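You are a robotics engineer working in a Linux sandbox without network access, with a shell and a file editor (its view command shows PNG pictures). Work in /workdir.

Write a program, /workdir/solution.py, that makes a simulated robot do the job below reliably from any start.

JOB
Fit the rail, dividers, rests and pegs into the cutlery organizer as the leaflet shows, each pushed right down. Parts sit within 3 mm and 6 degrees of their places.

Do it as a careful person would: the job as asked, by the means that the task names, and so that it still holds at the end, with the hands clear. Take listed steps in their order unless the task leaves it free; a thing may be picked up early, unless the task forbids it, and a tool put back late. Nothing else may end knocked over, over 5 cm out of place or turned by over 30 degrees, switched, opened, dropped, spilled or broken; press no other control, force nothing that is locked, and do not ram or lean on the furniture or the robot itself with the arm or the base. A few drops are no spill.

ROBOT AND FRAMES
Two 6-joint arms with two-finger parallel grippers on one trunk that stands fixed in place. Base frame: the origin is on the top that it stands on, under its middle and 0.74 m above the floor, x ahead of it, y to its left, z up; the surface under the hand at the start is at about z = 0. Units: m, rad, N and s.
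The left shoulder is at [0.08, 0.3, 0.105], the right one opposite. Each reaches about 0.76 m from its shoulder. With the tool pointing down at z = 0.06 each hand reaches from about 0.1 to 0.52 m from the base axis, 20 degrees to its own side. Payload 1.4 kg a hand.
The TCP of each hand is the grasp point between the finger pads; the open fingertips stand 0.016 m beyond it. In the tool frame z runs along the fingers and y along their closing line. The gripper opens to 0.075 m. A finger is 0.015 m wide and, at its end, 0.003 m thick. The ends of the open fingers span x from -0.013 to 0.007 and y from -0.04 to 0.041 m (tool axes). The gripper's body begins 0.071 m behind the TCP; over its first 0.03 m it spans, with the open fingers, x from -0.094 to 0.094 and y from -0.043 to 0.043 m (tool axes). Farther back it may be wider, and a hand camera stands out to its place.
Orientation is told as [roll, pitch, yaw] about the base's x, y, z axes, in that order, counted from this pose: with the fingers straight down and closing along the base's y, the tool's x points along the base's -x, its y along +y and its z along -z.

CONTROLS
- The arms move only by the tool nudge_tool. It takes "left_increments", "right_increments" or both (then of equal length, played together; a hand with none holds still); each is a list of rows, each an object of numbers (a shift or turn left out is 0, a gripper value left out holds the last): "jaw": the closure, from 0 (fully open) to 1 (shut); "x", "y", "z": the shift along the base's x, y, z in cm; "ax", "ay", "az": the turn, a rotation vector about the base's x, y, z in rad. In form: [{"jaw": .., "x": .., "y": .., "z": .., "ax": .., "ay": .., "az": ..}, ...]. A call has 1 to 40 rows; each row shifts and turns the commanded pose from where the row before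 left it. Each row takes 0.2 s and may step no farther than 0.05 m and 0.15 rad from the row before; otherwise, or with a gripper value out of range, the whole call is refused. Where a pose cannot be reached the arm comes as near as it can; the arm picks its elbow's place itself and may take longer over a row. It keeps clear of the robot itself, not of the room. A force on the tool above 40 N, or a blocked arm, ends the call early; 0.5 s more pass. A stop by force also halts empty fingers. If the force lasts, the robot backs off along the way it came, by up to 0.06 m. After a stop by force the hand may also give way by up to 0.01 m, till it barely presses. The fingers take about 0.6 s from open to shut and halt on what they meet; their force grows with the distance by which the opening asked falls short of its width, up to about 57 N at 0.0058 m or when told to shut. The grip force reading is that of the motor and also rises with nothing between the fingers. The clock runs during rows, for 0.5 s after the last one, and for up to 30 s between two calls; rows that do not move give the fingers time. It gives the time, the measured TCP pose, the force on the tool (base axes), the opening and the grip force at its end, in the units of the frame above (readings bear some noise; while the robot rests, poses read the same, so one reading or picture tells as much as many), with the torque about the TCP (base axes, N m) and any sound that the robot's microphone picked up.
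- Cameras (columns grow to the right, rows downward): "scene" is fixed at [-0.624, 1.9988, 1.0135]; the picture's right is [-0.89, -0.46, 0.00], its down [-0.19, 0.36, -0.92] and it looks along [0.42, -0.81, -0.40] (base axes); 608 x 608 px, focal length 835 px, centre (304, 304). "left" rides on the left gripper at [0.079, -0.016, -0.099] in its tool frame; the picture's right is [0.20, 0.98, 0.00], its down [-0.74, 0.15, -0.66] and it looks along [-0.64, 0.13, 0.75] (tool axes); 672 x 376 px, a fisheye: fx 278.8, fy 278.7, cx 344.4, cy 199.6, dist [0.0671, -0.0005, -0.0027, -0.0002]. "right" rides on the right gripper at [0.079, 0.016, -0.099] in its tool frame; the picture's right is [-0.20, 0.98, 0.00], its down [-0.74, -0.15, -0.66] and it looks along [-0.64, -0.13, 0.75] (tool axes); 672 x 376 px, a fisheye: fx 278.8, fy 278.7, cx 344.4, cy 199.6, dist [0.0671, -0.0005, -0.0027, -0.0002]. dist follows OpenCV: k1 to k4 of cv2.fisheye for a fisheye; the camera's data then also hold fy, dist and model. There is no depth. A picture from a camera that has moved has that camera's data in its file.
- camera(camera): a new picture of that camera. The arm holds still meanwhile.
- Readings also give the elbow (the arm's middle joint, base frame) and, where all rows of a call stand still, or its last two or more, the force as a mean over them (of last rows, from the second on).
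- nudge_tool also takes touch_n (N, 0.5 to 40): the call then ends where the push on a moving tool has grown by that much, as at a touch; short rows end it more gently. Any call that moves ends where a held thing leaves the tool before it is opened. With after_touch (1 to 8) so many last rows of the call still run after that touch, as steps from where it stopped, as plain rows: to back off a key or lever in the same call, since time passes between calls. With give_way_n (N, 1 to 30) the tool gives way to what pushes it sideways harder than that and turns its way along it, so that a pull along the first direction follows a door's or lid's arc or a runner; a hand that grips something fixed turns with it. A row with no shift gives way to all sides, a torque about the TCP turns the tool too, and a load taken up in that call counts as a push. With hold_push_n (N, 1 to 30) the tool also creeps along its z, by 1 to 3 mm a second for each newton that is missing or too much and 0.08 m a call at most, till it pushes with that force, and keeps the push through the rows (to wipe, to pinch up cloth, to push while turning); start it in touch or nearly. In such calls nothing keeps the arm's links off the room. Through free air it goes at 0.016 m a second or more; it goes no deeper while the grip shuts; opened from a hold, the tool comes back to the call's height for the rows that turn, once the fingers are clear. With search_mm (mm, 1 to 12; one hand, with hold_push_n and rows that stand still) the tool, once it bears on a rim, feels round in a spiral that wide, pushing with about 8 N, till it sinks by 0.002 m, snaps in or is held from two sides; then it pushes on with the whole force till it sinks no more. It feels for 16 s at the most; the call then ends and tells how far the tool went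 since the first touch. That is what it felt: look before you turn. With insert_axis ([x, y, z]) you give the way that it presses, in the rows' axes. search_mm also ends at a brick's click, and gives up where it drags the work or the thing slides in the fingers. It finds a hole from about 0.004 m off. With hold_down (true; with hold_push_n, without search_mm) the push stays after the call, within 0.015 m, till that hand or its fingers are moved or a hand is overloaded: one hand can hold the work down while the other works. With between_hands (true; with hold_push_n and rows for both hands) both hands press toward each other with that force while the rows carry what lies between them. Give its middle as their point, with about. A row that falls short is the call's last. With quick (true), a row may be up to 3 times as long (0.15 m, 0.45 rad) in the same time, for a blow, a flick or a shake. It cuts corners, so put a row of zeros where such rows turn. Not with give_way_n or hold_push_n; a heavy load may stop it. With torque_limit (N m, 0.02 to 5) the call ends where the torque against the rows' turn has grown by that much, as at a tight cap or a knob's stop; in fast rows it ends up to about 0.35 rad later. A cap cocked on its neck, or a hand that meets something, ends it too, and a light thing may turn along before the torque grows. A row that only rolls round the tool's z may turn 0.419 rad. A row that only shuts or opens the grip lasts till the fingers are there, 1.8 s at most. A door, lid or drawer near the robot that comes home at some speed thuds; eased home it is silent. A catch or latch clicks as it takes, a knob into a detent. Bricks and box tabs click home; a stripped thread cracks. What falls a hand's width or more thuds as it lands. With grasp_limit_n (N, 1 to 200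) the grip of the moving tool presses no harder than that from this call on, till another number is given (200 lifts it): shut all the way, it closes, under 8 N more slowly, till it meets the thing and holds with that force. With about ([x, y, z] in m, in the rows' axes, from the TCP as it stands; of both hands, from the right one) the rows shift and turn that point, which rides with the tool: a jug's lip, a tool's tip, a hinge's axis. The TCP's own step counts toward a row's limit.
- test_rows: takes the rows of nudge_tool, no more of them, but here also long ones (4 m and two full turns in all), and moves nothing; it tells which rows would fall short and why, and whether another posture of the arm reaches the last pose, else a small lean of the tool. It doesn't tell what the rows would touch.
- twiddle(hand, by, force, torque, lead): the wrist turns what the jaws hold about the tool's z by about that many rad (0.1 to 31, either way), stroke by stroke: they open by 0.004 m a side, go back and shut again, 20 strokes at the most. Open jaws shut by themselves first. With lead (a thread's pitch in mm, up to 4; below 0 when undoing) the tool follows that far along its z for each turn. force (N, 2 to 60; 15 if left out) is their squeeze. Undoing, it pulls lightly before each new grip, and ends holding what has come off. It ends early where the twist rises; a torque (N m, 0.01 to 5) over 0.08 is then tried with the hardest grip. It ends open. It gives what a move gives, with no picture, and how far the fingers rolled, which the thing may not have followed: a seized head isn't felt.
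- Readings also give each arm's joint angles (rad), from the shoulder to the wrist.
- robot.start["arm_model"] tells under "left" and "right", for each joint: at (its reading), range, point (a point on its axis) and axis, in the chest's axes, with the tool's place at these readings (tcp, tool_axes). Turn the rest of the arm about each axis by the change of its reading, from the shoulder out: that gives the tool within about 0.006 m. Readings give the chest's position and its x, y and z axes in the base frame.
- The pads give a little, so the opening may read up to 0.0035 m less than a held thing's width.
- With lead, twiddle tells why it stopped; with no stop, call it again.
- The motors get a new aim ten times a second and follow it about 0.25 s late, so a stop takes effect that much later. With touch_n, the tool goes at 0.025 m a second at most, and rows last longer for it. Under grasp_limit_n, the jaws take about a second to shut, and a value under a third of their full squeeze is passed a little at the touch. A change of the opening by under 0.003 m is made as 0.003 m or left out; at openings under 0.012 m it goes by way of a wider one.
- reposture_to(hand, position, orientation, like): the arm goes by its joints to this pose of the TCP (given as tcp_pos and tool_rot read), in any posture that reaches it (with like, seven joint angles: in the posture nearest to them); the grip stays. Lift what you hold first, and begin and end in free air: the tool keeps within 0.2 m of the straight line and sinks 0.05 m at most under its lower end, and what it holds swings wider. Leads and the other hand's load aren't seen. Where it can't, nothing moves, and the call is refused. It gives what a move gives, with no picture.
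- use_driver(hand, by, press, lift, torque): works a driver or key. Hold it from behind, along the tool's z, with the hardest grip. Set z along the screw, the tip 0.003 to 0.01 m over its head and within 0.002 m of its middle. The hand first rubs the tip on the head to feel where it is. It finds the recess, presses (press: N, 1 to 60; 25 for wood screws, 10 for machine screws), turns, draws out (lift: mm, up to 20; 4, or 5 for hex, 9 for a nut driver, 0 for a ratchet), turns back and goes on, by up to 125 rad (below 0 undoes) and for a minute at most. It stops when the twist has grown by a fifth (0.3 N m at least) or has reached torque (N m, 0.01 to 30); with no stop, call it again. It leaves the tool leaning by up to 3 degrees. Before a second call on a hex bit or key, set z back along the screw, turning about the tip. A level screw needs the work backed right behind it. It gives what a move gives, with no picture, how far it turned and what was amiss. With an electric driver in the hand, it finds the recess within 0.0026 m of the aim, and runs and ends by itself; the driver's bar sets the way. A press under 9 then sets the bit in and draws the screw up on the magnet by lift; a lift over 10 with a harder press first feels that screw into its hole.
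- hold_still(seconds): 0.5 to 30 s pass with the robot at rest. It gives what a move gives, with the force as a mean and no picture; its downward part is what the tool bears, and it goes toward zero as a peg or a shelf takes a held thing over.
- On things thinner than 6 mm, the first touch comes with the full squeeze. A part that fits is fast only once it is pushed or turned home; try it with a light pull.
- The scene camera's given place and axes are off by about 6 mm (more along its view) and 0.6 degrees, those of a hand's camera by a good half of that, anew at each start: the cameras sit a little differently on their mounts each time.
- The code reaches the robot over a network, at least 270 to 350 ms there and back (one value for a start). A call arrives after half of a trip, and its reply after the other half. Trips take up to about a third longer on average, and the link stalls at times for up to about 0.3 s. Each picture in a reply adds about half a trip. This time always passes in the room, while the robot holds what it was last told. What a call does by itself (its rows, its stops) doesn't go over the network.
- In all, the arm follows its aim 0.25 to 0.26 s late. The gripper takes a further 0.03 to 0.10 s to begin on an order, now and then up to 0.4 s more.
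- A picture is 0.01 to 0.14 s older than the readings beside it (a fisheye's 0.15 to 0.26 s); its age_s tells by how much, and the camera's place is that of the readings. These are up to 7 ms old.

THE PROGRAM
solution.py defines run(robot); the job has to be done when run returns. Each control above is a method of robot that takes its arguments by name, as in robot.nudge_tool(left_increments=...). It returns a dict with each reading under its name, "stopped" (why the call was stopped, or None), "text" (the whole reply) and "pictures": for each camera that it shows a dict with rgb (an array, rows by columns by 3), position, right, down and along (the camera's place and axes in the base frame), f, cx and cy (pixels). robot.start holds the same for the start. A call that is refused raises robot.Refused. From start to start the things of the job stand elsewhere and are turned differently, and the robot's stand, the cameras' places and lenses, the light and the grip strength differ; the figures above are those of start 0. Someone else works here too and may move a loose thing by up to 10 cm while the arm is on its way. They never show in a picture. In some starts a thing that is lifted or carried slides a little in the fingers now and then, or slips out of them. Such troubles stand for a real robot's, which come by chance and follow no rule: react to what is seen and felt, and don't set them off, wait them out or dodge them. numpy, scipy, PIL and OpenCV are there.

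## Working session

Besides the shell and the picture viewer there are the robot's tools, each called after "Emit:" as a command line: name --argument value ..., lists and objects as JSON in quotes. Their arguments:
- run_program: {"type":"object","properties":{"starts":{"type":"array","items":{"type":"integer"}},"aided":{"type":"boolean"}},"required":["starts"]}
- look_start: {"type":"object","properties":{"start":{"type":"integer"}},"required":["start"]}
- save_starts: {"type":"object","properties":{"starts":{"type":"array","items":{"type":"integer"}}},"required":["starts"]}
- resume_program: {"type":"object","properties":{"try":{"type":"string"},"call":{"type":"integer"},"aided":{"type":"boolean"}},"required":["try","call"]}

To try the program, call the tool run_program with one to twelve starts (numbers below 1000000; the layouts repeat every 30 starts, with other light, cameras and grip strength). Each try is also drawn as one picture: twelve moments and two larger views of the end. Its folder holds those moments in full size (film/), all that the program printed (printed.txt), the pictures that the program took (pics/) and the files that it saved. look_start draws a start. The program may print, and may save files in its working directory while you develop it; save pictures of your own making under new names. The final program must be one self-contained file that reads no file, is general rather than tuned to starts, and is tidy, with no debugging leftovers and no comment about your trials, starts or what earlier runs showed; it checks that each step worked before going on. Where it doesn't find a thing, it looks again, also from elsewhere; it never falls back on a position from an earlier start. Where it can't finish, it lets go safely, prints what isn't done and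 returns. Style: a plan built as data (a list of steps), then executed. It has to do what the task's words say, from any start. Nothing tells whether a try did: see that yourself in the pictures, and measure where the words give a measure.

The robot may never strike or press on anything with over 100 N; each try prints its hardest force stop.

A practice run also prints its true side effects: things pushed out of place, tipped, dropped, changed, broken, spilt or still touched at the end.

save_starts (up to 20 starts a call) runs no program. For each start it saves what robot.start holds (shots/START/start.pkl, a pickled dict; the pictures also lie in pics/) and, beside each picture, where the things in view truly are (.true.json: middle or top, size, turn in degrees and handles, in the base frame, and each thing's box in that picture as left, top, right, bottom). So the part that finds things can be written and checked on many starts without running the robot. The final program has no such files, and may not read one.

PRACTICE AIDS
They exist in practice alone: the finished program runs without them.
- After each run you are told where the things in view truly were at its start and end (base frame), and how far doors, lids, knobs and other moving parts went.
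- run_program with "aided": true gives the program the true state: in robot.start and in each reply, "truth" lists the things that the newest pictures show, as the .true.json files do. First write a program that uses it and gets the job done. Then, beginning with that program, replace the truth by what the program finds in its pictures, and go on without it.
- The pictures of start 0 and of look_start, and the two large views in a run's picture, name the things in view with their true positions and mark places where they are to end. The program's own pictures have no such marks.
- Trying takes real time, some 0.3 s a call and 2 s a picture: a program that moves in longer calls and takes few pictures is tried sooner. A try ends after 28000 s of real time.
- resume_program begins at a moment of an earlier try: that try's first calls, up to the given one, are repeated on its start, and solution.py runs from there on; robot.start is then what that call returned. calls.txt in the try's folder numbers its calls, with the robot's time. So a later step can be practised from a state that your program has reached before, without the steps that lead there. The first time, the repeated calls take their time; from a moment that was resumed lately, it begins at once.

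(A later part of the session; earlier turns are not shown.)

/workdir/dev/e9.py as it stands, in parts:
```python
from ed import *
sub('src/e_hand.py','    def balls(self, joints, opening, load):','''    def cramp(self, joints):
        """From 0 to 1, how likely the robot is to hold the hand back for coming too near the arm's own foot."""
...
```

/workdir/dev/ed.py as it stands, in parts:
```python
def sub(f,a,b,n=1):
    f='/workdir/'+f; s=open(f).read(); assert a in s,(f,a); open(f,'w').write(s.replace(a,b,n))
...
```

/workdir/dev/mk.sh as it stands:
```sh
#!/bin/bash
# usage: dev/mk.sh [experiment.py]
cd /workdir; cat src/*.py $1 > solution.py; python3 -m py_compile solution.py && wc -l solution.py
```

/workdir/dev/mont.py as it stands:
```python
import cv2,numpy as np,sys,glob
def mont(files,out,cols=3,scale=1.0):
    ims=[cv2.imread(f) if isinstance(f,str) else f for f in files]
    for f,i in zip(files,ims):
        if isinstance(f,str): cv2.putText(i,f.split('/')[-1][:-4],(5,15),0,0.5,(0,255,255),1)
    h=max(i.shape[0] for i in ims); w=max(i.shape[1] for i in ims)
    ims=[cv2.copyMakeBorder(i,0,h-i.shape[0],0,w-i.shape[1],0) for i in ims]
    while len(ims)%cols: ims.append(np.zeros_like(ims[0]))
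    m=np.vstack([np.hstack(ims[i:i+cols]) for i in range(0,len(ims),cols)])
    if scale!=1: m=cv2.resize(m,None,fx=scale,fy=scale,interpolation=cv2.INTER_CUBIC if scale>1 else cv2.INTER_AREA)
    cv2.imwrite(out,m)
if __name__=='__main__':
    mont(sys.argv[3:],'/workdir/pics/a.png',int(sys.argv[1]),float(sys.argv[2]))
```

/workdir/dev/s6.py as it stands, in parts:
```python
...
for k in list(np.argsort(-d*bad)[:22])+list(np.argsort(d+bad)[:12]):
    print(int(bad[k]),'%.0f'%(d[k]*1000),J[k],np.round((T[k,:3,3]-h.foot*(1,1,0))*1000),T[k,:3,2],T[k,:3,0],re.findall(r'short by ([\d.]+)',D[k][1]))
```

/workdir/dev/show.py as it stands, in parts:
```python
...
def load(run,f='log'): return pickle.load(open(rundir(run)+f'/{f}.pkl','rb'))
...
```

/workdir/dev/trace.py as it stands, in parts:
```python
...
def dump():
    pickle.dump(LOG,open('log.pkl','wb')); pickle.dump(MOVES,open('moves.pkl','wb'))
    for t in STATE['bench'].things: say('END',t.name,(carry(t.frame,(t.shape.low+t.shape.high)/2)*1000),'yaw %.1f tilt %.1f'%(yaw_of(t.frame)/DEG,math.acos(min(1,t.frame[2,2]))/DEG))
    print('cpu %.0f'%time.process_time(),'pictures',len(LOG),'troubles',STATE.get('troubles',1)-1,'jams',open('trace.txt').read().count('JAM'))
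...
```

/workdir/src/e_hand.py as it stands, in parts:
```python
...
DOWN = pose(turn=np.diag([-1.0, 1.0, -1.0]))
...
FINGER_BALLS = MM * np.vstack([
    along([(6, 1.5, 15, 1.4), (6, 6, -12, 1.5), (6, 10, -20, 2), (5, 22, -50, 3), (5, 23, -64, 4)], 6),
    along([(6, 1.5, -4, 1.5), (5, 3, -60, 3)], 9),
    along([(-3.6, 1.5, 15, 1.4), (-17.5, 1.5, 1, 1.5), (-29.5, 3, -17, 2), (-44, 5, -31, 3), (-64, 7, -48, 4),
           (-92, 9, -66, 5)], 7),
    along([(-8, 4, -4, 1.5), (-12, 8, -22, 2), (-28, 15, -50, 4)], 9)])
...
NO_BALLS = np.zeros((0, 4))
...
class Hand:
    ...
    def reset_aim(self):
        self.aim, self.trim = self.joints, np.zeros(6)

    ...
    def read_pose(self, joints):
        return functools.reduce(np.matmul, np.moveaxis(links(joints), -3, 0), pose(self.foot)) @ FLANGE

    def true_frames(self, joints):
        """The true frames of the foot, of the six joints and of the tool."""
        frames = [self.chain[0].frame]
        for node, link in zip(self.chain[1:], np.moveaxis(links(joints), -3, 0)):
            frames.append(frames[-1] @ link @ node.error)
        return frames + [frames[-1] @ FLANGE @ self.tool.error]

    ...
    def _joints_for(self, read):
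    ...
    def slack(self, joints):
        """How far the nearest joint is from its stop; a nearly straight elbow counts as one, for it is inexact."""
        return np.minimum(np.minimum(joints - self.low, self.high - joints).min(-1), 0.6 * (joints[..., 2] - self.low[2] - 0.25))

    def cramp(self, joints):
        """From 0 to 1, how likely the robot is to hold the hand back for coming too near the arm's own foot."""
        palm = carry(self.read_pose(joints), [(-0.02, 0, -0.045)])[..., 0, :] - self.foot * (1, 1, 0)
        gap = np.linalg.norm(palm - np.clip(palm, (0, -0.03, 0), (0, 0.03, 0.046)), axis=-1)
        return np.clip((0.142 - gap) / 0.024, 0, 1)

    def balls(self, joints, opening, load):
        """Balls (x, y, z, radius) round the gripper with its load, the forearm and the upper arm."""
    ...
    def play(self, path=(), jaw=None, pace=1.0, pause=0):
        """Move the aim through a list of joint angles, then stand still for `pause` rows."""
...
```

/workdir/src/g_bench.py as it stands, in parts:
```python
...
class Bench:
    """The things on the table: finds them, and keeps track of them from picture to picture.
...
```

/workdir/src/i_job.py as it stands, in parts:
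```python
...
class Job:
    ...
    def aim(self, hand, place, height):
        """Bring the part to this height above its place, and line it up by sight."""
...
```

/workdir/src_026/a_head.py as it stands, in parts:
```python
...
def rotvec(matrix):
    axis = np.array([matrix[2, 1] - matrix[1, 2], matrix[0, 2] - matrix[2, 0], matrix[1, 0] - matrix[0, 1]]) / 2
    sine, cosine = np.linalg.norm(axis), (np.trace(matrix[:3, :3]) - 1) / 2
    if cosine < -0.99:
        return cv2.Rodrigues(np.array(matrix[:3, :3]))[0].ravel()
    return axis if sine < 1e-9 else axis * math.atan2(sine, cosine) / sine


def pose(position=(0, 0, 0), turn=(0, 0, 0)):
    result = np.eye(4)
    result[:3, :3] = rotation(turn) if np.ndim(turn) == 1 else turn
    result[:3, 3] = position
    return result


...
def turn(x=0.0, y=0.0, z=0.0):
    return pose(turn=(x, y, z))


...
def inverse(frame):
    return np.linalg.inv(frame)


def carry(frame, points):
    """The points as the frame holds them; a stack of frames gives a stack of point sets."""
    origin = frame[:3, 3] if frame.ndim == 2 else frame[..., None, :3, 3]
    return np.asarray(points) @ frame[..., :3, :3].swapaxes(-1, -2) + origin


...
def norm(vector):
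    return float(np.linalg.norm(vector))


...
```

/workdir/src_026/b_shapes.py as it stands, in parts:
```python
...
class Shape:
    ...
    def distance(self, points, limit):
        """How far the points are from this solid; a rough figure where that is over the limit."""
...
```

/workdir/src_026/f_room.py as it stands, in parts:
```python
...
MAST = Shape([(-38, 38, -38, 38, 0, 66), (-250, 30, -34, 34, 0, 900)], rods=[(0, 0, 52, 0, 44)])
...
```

```bash
cd /workdir/dev && ls -t | head -80; grep -l test_rows *.py /tmp/*.py 2>/dev/null; grep -n "robot's body" ../runs/026_start57/trace.txt | cut -c1-600
```

```text
r1.py
k6.py
k5.py
trace.py
k4.py
k3.py
k2.py
r1s.py
k1.py
c4.py
c1.py
c0.py
p1.py
p2.py
v_g.py
v_n.py
e4.py
c3.py
v_a.py
c2.sh
e3.py
e2.py
e1.py
e9.py
s2.py
s7.py
s6.py
s5.py
s4.py
selfcol.pkl
s3.py
x7.py
s1.py
e8.py
e7.py
m4.py
tp.sh
e6.py
e5.py
m3.py
t1.py
m2.py
h3.py
h2.py
h1.py
tr.sh
x6.py
x5.py
m1.py
ed.py
q.py
show.py
fr3.py
fr2.py
fr1.py
plot.py
f1.py
geo9.py
x4.py
layouts.py
x3.py
x2.py
x_common.py
x1.py
mk.sh
lib.py
geo8.py
geo7.py
geo6.py
geo5.py
cal3.py
obs2.pkl
cal2.py
poses4.pkl
geo4.py
t2.py
fing2.py
fing1.py
poses3.pkl
geo3.py
x7.py
346:[454 t1224 p100] STOP/SOUND None ["right hand out of reach, approached as far as the arm can: row 2 (row 2: the arm would meet the robot's body; short by 0.011 m and 0.035 rad)", "right joints allow a turn about the tool's z of: [0.698, -0.349]"]
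```

```bash
cd /workdir/dev && cat x7.py; cat s7.py | head -40; python3 -c "
import pickle; d=pickle.load(open('selfcol.pkl','rb')); print(type(d),len(d)); print(d[0] if isinstance(d,list) else d.keys())"; cat /workdir/runs/026_start57/calls.txt | sed -n 450,458p | cut -c1-300
```

```text
import pickle
def run(robot):
    b=Bench(robot); rng=np.random.default_rng(0); out=[]
    for h in b.hands:
        h.play([np.append(h.aim[0], h.home[1:]), h.home], pace=0.8)
    h=b.hands[0]; h.play([np.array([0,-0.15,0,-0.4,0,0])],pause=2); h.reset_aim()
    def sample():
        while True:
            p=np.array([rng.uniform(-0.06,0.3),rng.uniform(-0.12,0.56),rng.uniform(0.015,0.12)])
            T=pose(p)@turn(z=rng.uniform(-3.2,3.2))@turn(y=rng.uniform(-0.9,0.9))@DOWN
            j=h._joints_for(T)
            if h.slack(j)<0.03: continue
            g,f,u=h.balls(j,0.04,NO_BALLS); B=np.vstack([g,f])
            d=min((S.distance(carry(inverse(F),B[:,:3]),1)-B[:,3]).min() for S,F in b.room.robot[:2])
            own=(np.linalg.norm(g[:,None,:3]-u[None,:,:3],axis=-1).min(-1)-g[:,3]-ARM_RADIUS).min()
            if 0<min(d,own)<0.05: return j
    for k in range(700):
        j=sample(); path=np.linspace(h.aim,j,7); path[1:6]+=np.outer([0.5,0.9,1,0.9,0.5],(0,-0.35,-0.3,0.2,0,0))
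        P=h.read_pose(path)
        rows=[dict(zip(("x","y","z","ax","ay","az"),map(float,(*(100*(b_[:3,3]-a[:3,3])),*rotvec(b_@inverse(a)))))) for a,b_ in zip(P,P[1:])]
        try: r=robot.test_rows(left_increments=rows); out.append((j,r['text']))
        except robot.Refused as e: out.append((j,'REFUSED '+str(e)))
    pickle.dump(out,open('out.pkl','wb'))
    for j,t in out[:8]: print(t[:300])
from lib import *
from scipy.optimize import differential_evolution
class R: start=pickle.load(open('/workdir/shots/0/start.pkl','rb'))
b=Bench(R); h=b.hands[0]
J,bad=pickle.load(open('selfcol.pkl','rb')); T=h.read_pose(J); F=h.foot*(1,1,0)
def best(d,bad):
    o=np.argsort(d); e=np.cumsum(~bad[o])+(bad.sum()-np.cumsum(bad[o])); k=e.argmin(); return int(e[k]),round(d[o][k]*1000)
def boxd(Q,r,lo,hi): return (np.linalg.norm(Q-np.clip(Q,lo,hi),axis=-1)-r).min(-1)
out=(T[:,1,3]>0.24)|((T[:,0,3]>0.13)&(T[:,1,3]>0.15)); print(out.sum(),bad[out].sum())
def base(v,s): return boxd(carry(T[s],np.linspace((v[3],0,v[4]),(v[5],0,v[6]),7))-F,0,(-v[0],-v[1],0),(v[0],v[1],v[2]))
r=differential_evolution(lambda v:best(base(v,out),bad[out])[0],[(0,0.1),(0,0.14),(0,0.2),(-0.06,0.04),(-0.1,0.02),(-0.09,0.08),(-0.2,-0.0)],maxiter=120,popsize=14,seed=0,polish=False,tol=0)
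print('line',r.x*1000,best(base(r.x,out),bad[out])); v=r.x; th=best(base(v,out),bad[out])[1]/1000
for op in (0.02,0.075):
  g,f,u=h.balls(J,np.full(len(J),op),NO_BALLS); G=g[out][:,::2]
  r=differential_evolution(lambda v:best(boxd(G[...,:3]-F,G[...,3],(-v[0],-v[1],0),v),bad[out])[0],[(0,0.1),(0,0.14),(0,0.2)],maxiter=30,popsize=10,seed=0,polish=False,tol=0)
  print('balls',op,r.x*1000,best(boxd(G[...,:3]-F,G[...,3],(-r.x[0],-r.x[1],0),r.x),bad[out]))
ins=~out&(base(v,slice(None))>th+0.006); print(ins.sum(),bad[ins].sum())
G=np.concatenate([g[ins][:,::2],f[ins]],1)
print('now',best((MAST.distance(G[...,:3],1)-G[...,3]).min(1),bad[ins]))
for k in np.flatnonzero(ins&bad):
    B=np.concatenate([g[k],f[k],u[k]]); d=MAST.distance(B[:,:3],1)-B[:,3]; print('%.0f'%(d.min()*1000),d.argmin(),np.round(B[d.argmin()]*1000),np.round(T[k,:3,3]*1000),np.round(J[k],2))
print(2*len(FINGER_BALLS),len(g[0]))
<class 'tuple'> 2
450 1209.8 s nudge_tool
451 1218.8 s nudge_tool
452 1221.9 s nudge_tool
453 1222.3 s camera
454 1224.1 s nudge_tool
455 1235.6 s nudge_tool
456 1237.4 s nudge_tool
457 1237.8 s camera
458 1242.7 s nudge_toolTraceback (most recent call last):
  File "<string>", line 2, in <module>
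    import pickle; d=pickle.load(open('selfcol.pkl','rb')); print(type(d),len(d)); print(d[0] if isinstance(d,list) else d.keys())
                                                                                                                         ^^^^^^
AttributeError: 'tuple' object has no attribute 'keys'
```

```bash
cd /workdir/dev && cat > x8.py <<'EOF'

import pickle
def run(robot):
    b=Bench(robot); rng=np.random.default_rng(0); out=[]
    for h in b.hands:
        h.play([np.append(h.aim[0], h.home[1:]), h.home], pace=0.8)
    for h in b.hands[::-1]:
      h.play([np.array([-0.6*h.side,-0.15,0,-0.4,0,0])],pause=2); h.reset_aim()
      def sample():
        while True:
            p=np.array([rng.uniform(-0.06,0.22),h.side*rng.uniform(-0.05,0.2),rng.uniform(0.015,0.11)])
            T=pose(p)@turn(z=rng.uniform(-3.2,3.2))@turn(y=rng.uniform(-0.9,0.9))@DOWN
            j=h._joints_for(T)
            if h.slack(j)<0.03 or h.cramp(j)>0: continue
            g,f,u=h.balls(j,0.04,NO_BALLS); B=np.vstack([g,f])
            d=(MAST.distance(B[:,:3],1)-B[:,3]).min()
            if 0<d<0.07: return j
      for k in range(500 if h.side<0 else 250):
        j=sample(); path=np.linspace(h.aim,j,7); path[1:6]+=np.outer([0.5,0.9,1,0.9,0.5],(0,-0.25,-0.3,0.2,0,0))
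        P=h.read_pose(path)
        rows=[dict(zip(("x","y","z","ax","ay","az"),map(float,(*(100*(b_[:3,3]-a[:3,3])),*rotvec(b_@inverse(a)))))) for a,b_ in zip(P,P[1:])]
        try: r=robot.test_rows(**{h.name+'_increments':rows}); out.append((h.name,j,r['text']))
        except robot.Refused as e: out.append((h.name,j,'REFUSED '+str(e)))
      h.play([h.home],pause=2)
    pickle.dump(out,open('out.pkl','wb'))
    for n,j,t in out[:6]: print(t[:300])
EOF
./mk.sh dev/x8.py
```

```text
1955 solution.py
```

Emit:
run_program --starts '[0]' --aided true

```text
start 0: the program ran to its end; ended at 299 s after 756 calls; force stops 0; side effects: none; picture: runs/027_start0/film.png
truly, at the start (base frame, m): cutlery organizer middle [0.303, 0.211, 0.03], turned -73.0 degrees; cross rail middle [0.36, 0.58, 0.028], turned 0.0 degrees; long divider middle [0.305, 0.54, 0.028], turned 0.0 degrees; long divider middle [0.305, 0.5, 0.028], turned 0.0 degrees; long divider middle [0.305, 0.46, 0.028], turned 0.0 degrees; short divider middle [0.393, -0.085, 0.028], turned 0.0 degrees; short divider middle [0.393, -0.155, 0.028], turned 0.0 degrees; dish peg middle [0.26, -0.065, 0.043], turned -90.0 degrees; dish peg middle [0.26, -0.12, 0.043], turned -90.0 degrees; dish peg middle [0.26, -0.175, 0.043], turned -90.0 degrees; dish peg middle [0.315, -0.065, 0.043], turned -90.0 degrees; dish peg middle [0.315, -0.12, 0.043], turned -90.0 degrees; dish peg middle [0.315, -0.175, 0.043], turned -90.0 degrees; cutlery rest middle [0.14, -0.092, 0.009], turned -75.0 degrees; cutlery rest middle [0.087, -0.153, 0.02], turned 177.0 degrees; cutlery rest middle [0.249, -0.264, 0.02], turned -14.0 degrees
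truly, at the end (base frame, m): cutlery organizer middle [0.303, 0.211, 0.03], turned -73.0 degrees; cross rail middle [0.36, 0.58, 0.028], turned 0.0 degrees; long divider middle [0.305, 0.54, 0.028], turned 0.0 degrees; long divider middle [0.305, 0.5, 0.028], turned 0.0 degrees; long divider middle [0.305, 0.46, 0.028], turned 0.0 degrees; short divider middle [0.393, -0.085, 0.028], turned 0.0 degrees; short divider middle [0.393, -0.155, 0.028], turned 0.0 degrees; dish peg middle [0.26, -0.065, 0.043], turned -90.0 degrees; dish peg middle [0.315, -0.065, 0.043], turned -90.0 degrees; dish peg middle [0.315, -0.12, 0.043], turned -90.0 degrees; dish peg middle [0.315, -0.175, 0.043], turned -90.0 degrees; cutlery rest middle [0.14, -0.092, 0.009], turned -75.0 degrees; cutlery rest middle [0.087, -0.153, 0.02], turned 177.0 degrees; cutlery rest middle [0.249, -0.264, 0.02], turned -14.0 degrees
every row is in reach
every row is in reach
every row is in reach
every row is in reach
every row is in reach
every row is in reach
```

```bash
cd /workdir/dev && cat > s8.py <<'EOF'
from lib import *
import re,collections
class R: start=pickle.load(open('/workdir/shots/0/start.pkl','rb'))
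b=Bench(R); H={h.name:h for h in b.hands}
O=pickle.load(open('/workdir/runs/027_start0/out.pkl','rb'))
print(collections.Counter((n,re.sub(r'[\d.]+','N',t)[:110]) for n,j,t in O).most_common(8))
for n,j,t in O:
    if 'body' in t:
        h=H[n]; g,f,u=h.balls(j,0.04,NO_BALLS); B=np.vstack([g,f]); d=MAST.distance(B[:,:3],1)-B[:,3]
        print(n,'%.0f'%(d.min()*1000),d.argmin()-2*len(FINGER_BALLS),np.round(B[d.argmin()]*1000),np.round(h.read_pose(j)[:3,3]*1000),j.round(2),re.findall(r'row (\d)',t)[:3],re.findall(r'short by ([\d.]+)',t)[:1])
EOF
python3 s8.py | head -70
```

```text
[(('right', 'every row is in reach'), 417), (('left', 'every row is in reach'), 210), (('right', "right hand would fall short: row N (row N: the arm would meet the robot's body; short by N m and N rad; no cle"), 41), (('right', "right hand would fall short: row N, N (row N: the arm would meet the robot's body; short by N m and N rad; ano"), 18), (('left', "left hand would fall short: row N (row N: the arm would meet the robot's body; short by N m and N rad; no clea"), 15), (('left', "left hand would fall short: row N, N (row N: the arm would meet the robot's body; short by N m and N rad; anot"), 13), (('right', "right hand would fall short: row N (row N: the arm would meet the robot's body; short by N m and N rad; anothe"), 11), (('right', "right hand would fall short: row N, N (row N: the arm would meet the robot's body; short by N m and N rad; no "), 7)]
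right 12 -26 [ -8. -58.  52.   1.] [ -6. -82.  65.] [ 2.52  0.24  0.67 -0.44 -0.76  0.94] ['5', '5'] ['0.094']
right 12 5 [-66. -54. 140.   8.] [-55. -95.  33.] [ 1.77 -0.26  0.91 -0.9   0.67  1.18] ['5', '5'] ['0.005']
right 11 28 [ 22. -69. 115.  24.] [ 23. -94.  29.] [ 1.86 -0.16  0.78 -0.65  0.12  1.31] ['6', '6'] ['0.098']
right 14 -26 [-24. -63.  24.   1.] [-39. -84.  31.] [ 2.02 -0.72  1.29 -1.43 -0.04 -0.04] ['6', '6'] ['0.039']
right 4 6 [-91. -46. 167.   8.] [ -36. -134.   97.] [ 2.17 -0.13  0.49 -0.34 -0.01  0.33] ['6', '6'] ['0.085']
right 52 6 [ 20. -94. 202.   8.] [   9. -143.   87.] [ 1.68 -0.89  0.99 -0.67  0.32  0.44] ['6', '6'] ['0.062']
right 4 11 [-57. -46. 146.   8.] [ -60. -108.   44.] [ 2.27 -0.17  0.72 -0.62 -0.44 -1.43] ['5', '5'] ['0.057']
right 25 -49 [-38. -68.  14.   1.] [-30. -92.  24.] [ 2.55 -0.03  0.92 -0.8  -0.54  1.42] ['5', '5'] ['0.101']
right 8 38 [ -9. -82. 344.  40.] [ -56. -122.  109.] [ 1.88 -0.16  0.49 -0.18  0.59  1.84] ['6', '6'] ['0.016']
right 13 6 [ 19. -55. 149.   8.] [  18. -120.   41.] [ 1.71 -0.59  1.02 -0.86  0.21  0.43] ['6', '6'] ['0.05']
right 53 38 [-130. -127.  284.   40.] [   2. -157.   86.] [ 2.4  -0.    0.58 -0.21 -0.26  0.58] ['5', '5'] ['0.032']
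right 14 11 [ 52.  14. 131.   8.] [98. 17. 20.] [ 1.28  0.    0.76 -1.22  0.5   0.77] ['6', '6'] ['0.007']
right 45 6 [ 11. -87. 154.   8.] [ -22. -114.   35.] [ 2.12 -0.84  1.24 -1.14 -0.22 -0.23] ['6', '6'] ['0.053']
right 50 38 [ -73. -124.  228.   40.] [  94. -127.   76.] [ 2.22 -0.04  0.87 -0.38 -0.68  0.92] ['5', '5'] ['0.025']
right 23 0 [ -2. -65. 106.   8.] [   8. -104.   34.] [ 2.12 -0.12  0.77 -0.6  -0.11  1.21] ['5', '5'] ['0.024']
right 29 38 [-140. -103.  289.   40.] [ -45. -152.   71.] [ 2.36  0.08  0.48 -0.29 -0.1   0.35] ['5', '5'] ['0.052']
right 22 10 [ 48. -58. 118.   8.] [  65. -131.   18.] [ 1.56 -0.5   1.05 -0.87 -0.06 -0.18] ['6', '6'] ['0.054']
right 35 34 [ 24. -90. 182.  21.] [  -1. -110.   44.] [ 2.46 -0.53  1.12 -0.74 -0.45  1.9 ] ['6', '6'] ['0.01']
right 2 -87 [43.  1. 66.  3.] [82. 28. 27.] [ 1.49  0.05  0.63 -1.14  0.06  0.12] ['6', '6'] ['0.027']
right 19 6 [ 16. -61. 138.   8.] [  -9. -112.   25.] [ 1.94 -0.64  1.14 -1.08 -0.04 -0.06] ['6', '6'] ['0.065']
right 17 -49 [-23. -52.  89.   1.] [-26. -78.  96.] [ 2.51  0.16  0.51 -0.3  -0.64  0.98] ['5', '5'] ['0.082']
right 57 6 [-42. -99. 149.   8.] [ -37. -147.   33.] [ 1.88 -0.78  1.18 -0.95  0.42  0.58] ['6', '6'] ['0.09']
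right 18 38 [-78. -92. 319.  40.] [  11. -153.  102.] [ 2.16 -0.07  0.5  -0.17 -0.13  0.45] ['6', '6'] ['0.079']
right 49 -98 [-25. -97.  55.   1.] [ -18. -121.   63.] [ 1.21 -0.39  1.07 -0.64  0.65 -1.52] ['6', '6'] ['0.016']
right 27 38 [ -87. -101.  330.   40.] [ -25. -180.  107.] [ 2.21 -0.08  0.48 -0.15 -0.01  0.03] ['6', '6'] ['0.066']
right 5 38 [-144.  -79.  282.   40.] [  -7. -119.   90.] [ 2.32  0.16  0.41 -0.17 -0.31  0.61] ['5', '5'] ['0.045']
right 61 12 [  41. -105.   83.    8.] [ -47. -152.   42.] [ 1.6  -0.37  1.   -0.61  0.38 -1.51] ['6', '6'] ['0.003']
right 37 5 [ 22. -92.  51.   8.] [ 134. -113.   38.] [ 1.89 -0.18  1.02 -0.73 -0.6   1.39] ['6', '6'] ['0.011']
right 34 38 [ -44. -108.  280.   40.] [  44. -155.   59.] [ 2.07 -0.15  0.74 -0.38 -0.17  0.67] ['6', '6'] ['0.014']
right 25 10 [ 33. -67. 125.   8.] [  -3. -170.   66.] [ 1.7  -0.28  0.76 -0.38  0.09 -0.75] ['6', '6'] ['0.008']
right 36 0 [-70. -78. 133.   8.] [ -59. -117.   61.] [ 2.37 -0.07  0.59 -0.49 -0.07  1.05] ['5', '5'] ['0.062']
right 5 22 [-18. -63. 149.  24.] [ 61. -91.  65.] [ 1.79 -0.19  0.67 -0.47 -0.02  1.31] ['6', '6'] ['0.04']
right 59 -96 [ -49. -100.   56.    1.] [ -54. -123.   54.] [ 1.38 -0.68  1.35 -0.99  0.77 -2.01] ['6', '6'] ['0.053']
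right 63 -49 [ -37. -109.   58.    1.] [ -39. -134.   67.] [ 2.64  0.08  0.62 -0.35 -0.42  0.85] ['5', '5'] ['0.089']
right 6 6 [-47. -48. 131.   8.] [ -18. -108.   24.] [ 1.84 -0.38  0.97 -0.92  0.32  0.74] ['6', '6'] ['0.069']
right 18 38 [-182.  -92.  240.   40.] [ -58. -120.   35.] [ 2.43  0.29  0.43 -0.38 -0.22  0.56] ['4', '4'] ['0.03']
right 15 -96 [ 64. -18.  45.   1.] [ 86. -28.  48.] [ 1.38  0.23  0.32 -0.51  0.02 -0.51] ['6', '6'] ['0.009']
right 39 13 [ 79. -61.  67.   8.] [  61. -155.   49.] [ 1.26  0.39  0.49 -0.17  0.21 -0.23] ['6', '6'] ['0.004']
right 54 -26 [ 53. -90.  79.   1.] [  59. -113.   92.] [ 2.52 -0.24  1.02 -0.46 -0.85  1.16] ['6', '6'] ['0.006']
right 52 22 [  72. -106.   53.   24.] [ 186. -126.   27.] [ 1.6  -0.21  1.09 -0.89 -0.6   1.59] ['6', '6'] ['0.013']
right 19 11 [-39. -61. 145.   8.] [ -27. -106.   35.] [ 2.32 -0.23  0.86 -0.68 -0.67 -1.5 ] ['6', '6'] ['0.099']
right 19 10 [-42. -61. 140.   8.] [ -52. -131.   37.] [ 2.25 -0.27  0.83 -0.66 -0.36 -1.27] ['5', '5'] ['0.008']
right 10 15 [ 36. -51.  96.   8.] [ 77. -73.  25.] [ 1.71 -0.26  0.91 -0.89 -0.52 -1.1 ] ['6', '6'] ['0.003']
right 23 -46 [ 18. -72.  43.   1.] [ 24. -96.  39.] [ 2.16 -0.17  0.83 -0.62 -0.24  1.41] ['5', '5'] ['0.026']
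right 68 11 [ 95. -73. 171.   8.] [ 122. -112.   61.] [ 1.28 -0.77  1.07 -0.95 -0.05 -0.06] ['6', '6'] ['0.06']
right 0 10 [-11. -42. 138.   8.] [ -10. -102.   30.] [ 2.07 -0.35  0.93 -0.85 -0.41 -0.98] ['6', '6'] ['0.076']
right 34 6 [-37. -76. 143.   8.] [ -31. -144.   37.] [ 2.07 -0.59  1.03 -0.87  0.07  0.16] ['6', '6'] ['0.07']
right 6 41 [ 76. -37. 286.  40.] [164. -13.  39.] [ 1.51  0.6   0.01 -0.24 -0.36  0.72] ['6', '6'] ['0.006']
right 37 -98 [ 48. -74.  74.   1.] [  48. -100.   80.] [ 0.82 -0.29  1.   -0.57  0.75 -1.37] ['6', '6'] ['0.004']
right 49 -37 [ 52. -81. 109.   3.] [108. -85.  71.] [ 2.1  -0.6   1.27 -0.97 -0.83  1.96] ['6', '6'] ['0.032']
right 42 24 [ 94. -53. 136.  24.] [116. -71.  21.] [ 1.3  -0.46  1.1  -1.25  0.06  0.09] ['6', '6'] ['0.016']
right 11 -40 [ 40. -51.  70.   3.] [ 76. -73.  41.] [ 2.21  0.04  0.96 -0.81 -0.8   1.31] ['5', '5'] ['0.049']
right 48 6 [ 32. -90. 139.   8.] [   5. -122.   20.] [ 1.78 -0.98  1.33 -1.12  0.15  0.16] ['5', '5'] ['0.026']
right 1 22 [-85. -59.  93.  24.] [  1. -94.  19.] [ 2.1   0.04  0.68 -0.64 -0.11  0.91] ['5', '5'] ['0.048']
right 50 -47 [ 62. -83.  72.   1.] [  70. -107.   70.] [ 2.37 -0.22  1.02 -0.59 -0.77  1.26] ['6', '6'] ['0.009']
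right 38 6 [ 45. -77. 153.   8.] [  96. -149.   63.] [ 1.4  -0.46  0.83 -0.44  0.19  1.22] ['6', '6'] ['0.004']
right 13 0 [ -3. -55. 121.   8.] [   0. -104.   55.] [ 1.82 -0.17  0.67 -0.36  0.29  2.03] ['6', '6'] ['0.01']
right 13 -92 [ 62. -22.  46.   2.] [ 81. -46.  27.] [ 1.28  0.69  0.01 -0.1   0.24 -0.33] ['6', '6'] ['0.01']
right 47 -41 [ 22. -94.  60.   2.] [  39. -125.   31.] [ 2.31 -0.05  0.88 -0.58 -0.42  1.02] ['5', '5'] ['0.049']
right 15 10 [-39. -57. 124.   8.] [ -57. -165.   66.] [ 1.99 -0.16  0.67 -0.42  0.11 -0.87] ['6', '6'] ['0.111']
right 24 -38 [ 30. -71.  53.   3.] [ 78. -83.  16.] [ 2.22 -0.18  1.24 -1.13 -0.75  1.68] ['5', '5'] ['0.032']
right 11 24 [ 65.   2. 102.  24.] [  94. -105.   61.] [ 1.48  0.35  0.28 -0.17 -0.06  0.12] ['6', '6'] ['0.012']
right 14 6 [ -5. -56. 163.   8.] [   6. -126.   58.] [ 1.8  -0.55  0.92 -0.74  0.19  0.46] ['6', '6'] ['0.014']
right 8 0 [ 18. -50.  93.   8.] [ 28. -90.  21.] [ 1.9  -0.17  0.83 -0.65  0.04  1.69] ['5', '5'] ['0.006']
right 66 34 [ -26. -121.  169.   21.] [ -54. -133.   31.] [ 2.77 -0.12  0.93 -0.69 -0.47  1.32] ['4', '4'] ['0.01']
right 20 -39 [ 36. -60.  70.   3.] [ 67. -90.  34.] [ 2.18 -0.03  0.91 -0.71 -0.58  1.26] ['5', '5'] ['0.036']
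right 23 11 [-25. -65. 140.   8.] [ -10. -104.   28.] [ 2.34 -0.13  0.85 -0.6  -0.77 -1.75] ['5', '5'] ['0.017']
right 10 6 [ -6. -52. 182.   8.] [-43. -74.  63.] [ 2.17 -0.54  1.02 -1.15 -0.37 -0.42] ['5', '5'] ['0.025']
right 2 5 [-20. -47.  70.   8.] [ 77. -92.  28.] [ 1.92 -0.01  0.77 -0.62 -0.31  1.15] ['6', '6'] ['0.072']
```

```bash
cd /workdir/dev && cat > s9.py <<'EOF'
from lib import *
import re,collections
from scipy.optimize import differential_evolution
class R: start=pickle.load(open('/workdir/shots/0/start.pkl','rb'))
b=Bench(R); H={h.name:h for h in b.hands}; h=H['left']
for n in h.chain+[h.tool]: n.error=np.eye(4)
O=pickle.load(open('/workdir/runs/027_start0/out.pkl','rb'))
J=np.array([j*(1 if n=='left' else np.array([-1,1,1,1,-1,-1])) for n,j,t in O]); bad=np.array([bool(re.search(r"fall short: row (\d, )*6 ",t)) and 'body' in t for n,j,t in O]); anyb=np.array(['body' in t for n,j,t in O]); print(bad.sum(),anyb.sum())
keep=bad|~anyb; J,bad=J[keep],bad[keep]
F=h.true_frames(J)
def best(d,bad):
    o=np.argsort(d); e=np.cumsum(~bad[o])+(bad.sum()-np.cumsum(bad[o])); k=e.argmin(); return int(e[k]),round(d[o][k]*1000)
for k in (3,4,5,6,7):
    f=lambda v: np.linalg.norm((lambda Q:Q-np.clip(Q,(v[3],-v[4],0),(v[5],v[4],v[6])))(carry(F[k],[v[:3]])[:,0]),axis=1)
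    r=differential_evolution(lambda v:best(f(v),bad)[0],[(-0.12,0.12),(-0.001,0.001),(-0.2,0.1),(-0.3,0),(0,0.06),(0,0.1),(0,0.5)],maxiter=100,popsize=14,seed=0,polish=False,tol=0)
    print(k,(r.x*1000).round(),best(f(r.x),bad))
r=differential_evolution(lambda v:best(np.linalg.norm(carry(F[7],[v[:3]])[:,0]-v[3:],axis=1),bad)[0],[(-0.12,0.12),(-0.001,0.001),(-0.2,0.1),(-0.3,0.2),(0,0.3),(0,0.4)],maxiter=100,popsize=14,seed=0,polish=False,tol=0); print((r.x*1000).round(),r.fun)
g,f,u=h.balls(J,np.full(len(J),0.075),NO_BALLS); d=(MAST.distance(g[...,:3],1)-g[...,3]).min(1); print(best(d,bad))
for a in range(-10,70,10): m=(d*1000>a)&(d*1000<=a+10); print(a,m.sum(),bad[m].sum())
for a in np.arange(0.6,2.9,0.2): m=(-J[:,0]>a)&(-J[:,0]<=a+.2); print('%.1f'%a,m.sum(),bad[m].sum())
EOF
python3 s9.py
```

```text
114 114
3 [ -99.    0.   59. -247.   12.   24.  400.] (112, 164)
4 [  49.    0.   88. -287.   52.    0.  433.] (80, 22)
5 [  50.    0. -115. -205.   53.    3.   56.] (75, 59)
6 [  -2.    1.  -99. -274.   60.    0.   63.] (73, 94)
7 [ -41.    1.  -67. -147.   59.    0.   62.] (73, 95)
[ -61.    1.  -39. -117.    4.   26.] 57.0
(103, -2)
-10 38 23
0 100 23
10 109 19
20 114 17
30 110 19
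40 114 4
50 84 7
60 73 2
0.6 4 0
0.8 53 1
1.0 129 0
1.2 232 13
1.4 127 12
1.6 42 10
1.8 47 19
2.0 44 17
2.2 36 24
2.4 27 16
2.6 6 2
2.8 3 0
```

```bash
cd /workdir/dev && PYTHONPATH=. python3 - <<'EOF'
from ed import *
sub('src/e_hand.py','''how likely the robot is to hold the hand back for coming too near the arm's own foot."""''','''how likely the robot is to hold the hand back: near the arm's own foot, or swung in to the mast."""''')
sub('src/e_hand.py','''        return np.clip((0.142 - gap) / 0.024, 0, 1)''','''        return np.maximum(np.clip((0.142 - gap) / 0.024, 0, 1), np.clip(-self.side * joints[..., 0] - 1.5, 0, 0.4))''')
EOF
cat p1.py | head -40; ./mk.sh dev/trace.py; cd /workdir; python3 dev/layouts.py 2>/dev/null | head -5
```

```text
from lib import *
def truth(s):
    T={}
    for f in glob.glob(f'/workdir/shots/{s}/pics/*.true.json'):
        for t in json.load(open(f))['things']: T[t['name'],tuple(t['centre'])]=t
    return list(T.values())
def setup(s):
    class R: start=pickle.load(open(f'/workdir/shots/{s}/start.pkl','rb'))
    job=Job(R); b=job.bench; T=truth(s)
    by=lambda n:[t for t in T if t['name']==n]
    t=by('cutlery organizer')[0]; b.tray.put(None,flat(*t['centre'][:2],t['yaw']*DEG),SNUG)
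    r=by('cross rail')[0]; b.rack.put(None,flat(r['centre'][0]-0.055,r['centre'][1]-0.06,0),SNUG)
    sd=by('short divider'); b.board.put(None,flat(sd[0]['centre'][0]-0.088,np.mean([u['centre'][1] for u in sd]),0),SNUG)
    b.middle=(b.rack.frame[1,3]+b.board.frame[1,3])/2
    front = max(carry(f.frame, f.shape.corners)[:, 0].max() for f in (b.tray,b.rack,b.board)) + 0.015
    b.room.fences = [(SURROUNDINGS, shift(y=b.middle)),(LEAFLET, shift(front, b.tray.frame[1, 3]) @ turn(y=LEAFLET_LEAN))]
    for u in by('cutlery rest'):
        k=1 if u['tilt']>60 else 2 if u['tilt']>10 else 0
        F=shift(z=0.0057*(k==0 and u['centre'][2]>0.023))@turn(z=u['yaw']*DEG)@ATTITUDES[REST][k]; c=carry(F,(0,0,0.01))
        b.add('rest',REST).put(None,shift(u['centre'][0]-c[0],u['centre'][1]-c[1])@F,SNUG)
    return job,T
def simulate(s):
    job,T=setup(s); b=job.bench; out=[]
    for st in PLAN:
        spare=[t for t in b.things if t.shape is st.shape and t not in job.fitted.values()]; txt=''
        for k in range(5 if spare else 0):
            try:
                leg=job.planner.plan(spare,job.seat(st)); p=leg.part; spare=[p]
                if not k: txt+='%.0f'%leg.cost
                p.put(leg.hand.tool,inverse(leg.grip.tool),SNUG); leg.hand.load=p
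                pl=job.planner.destination(leg); leg.hand.load=None; p.put(pl.fixture,pl.local,SNUG); txt+=leg.hand.name[0]
                if st.shape in (RAIL,LONG_DIVIDER): txt+='%+.0f'%(leg.grip.tool[0,3]*1000*np.sign(leg.grip.tool[0,0]))
                if job.seat(st).holds(p): job.fitted[st]=p; break
            except Trouble as e: txt+='FAIL'; break
        out.append(txt)
    print(s,' '.join(out),'n%d'%len([t for t in b.things if t.shape is REST]),flush=True)
if __name__=='__main__':
    for s in sys.argv[1:]:
        t0=time.time(); simulate(int(s))
2032 solution.py
0 0.305 0.20 [0.303, 0.211] -73.0 far 0.484 [] | [(0.14, -0.092, 0.009, -75.0, 90), (0.087, -0.153, 0.02, 177.0, 0), (0.249, -0.264, 0.02, -14.0, 0)]
1 0.305 0.30 [0.33, 0.299] 91.0 far 0.464 [] | [(0.14, 0.182, 0.02, 13.0, 0), (0.112, 0.054, 0.02, -101.0, 0), (0.049, -0.12, 0.02, 75.0, 0)]
2 0.305 -0.10 [0.28, -0.05] -5.0 far 0.482 [] | [(0.193, -0.295, 0.009, -169.0, 90), (0.2, -0.42, 0.025, -90.0, 0), (0.181, -0.589, 0.02, -93.0, 0)]
3 0.305 -0.20 [0.304, -0.179] -87.0 far 0.445 [] | [(0.135, -0.419, 0.02, -154.0, 0), (0.106, -0.615, 0.02, -155.0, 0), (0.196, -0.674, 0.02, 17.0, 0)]
4 0.305 -0.20 [0.326, -0.191] 82.0 far 0.482 [] | [(0.152, -0.457, 0.02, 63.0, 0), (0.016, -0.426, 0.02, -123.0, 0), (0.016, -0.561, 0.02, -34.0, 0)]
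```

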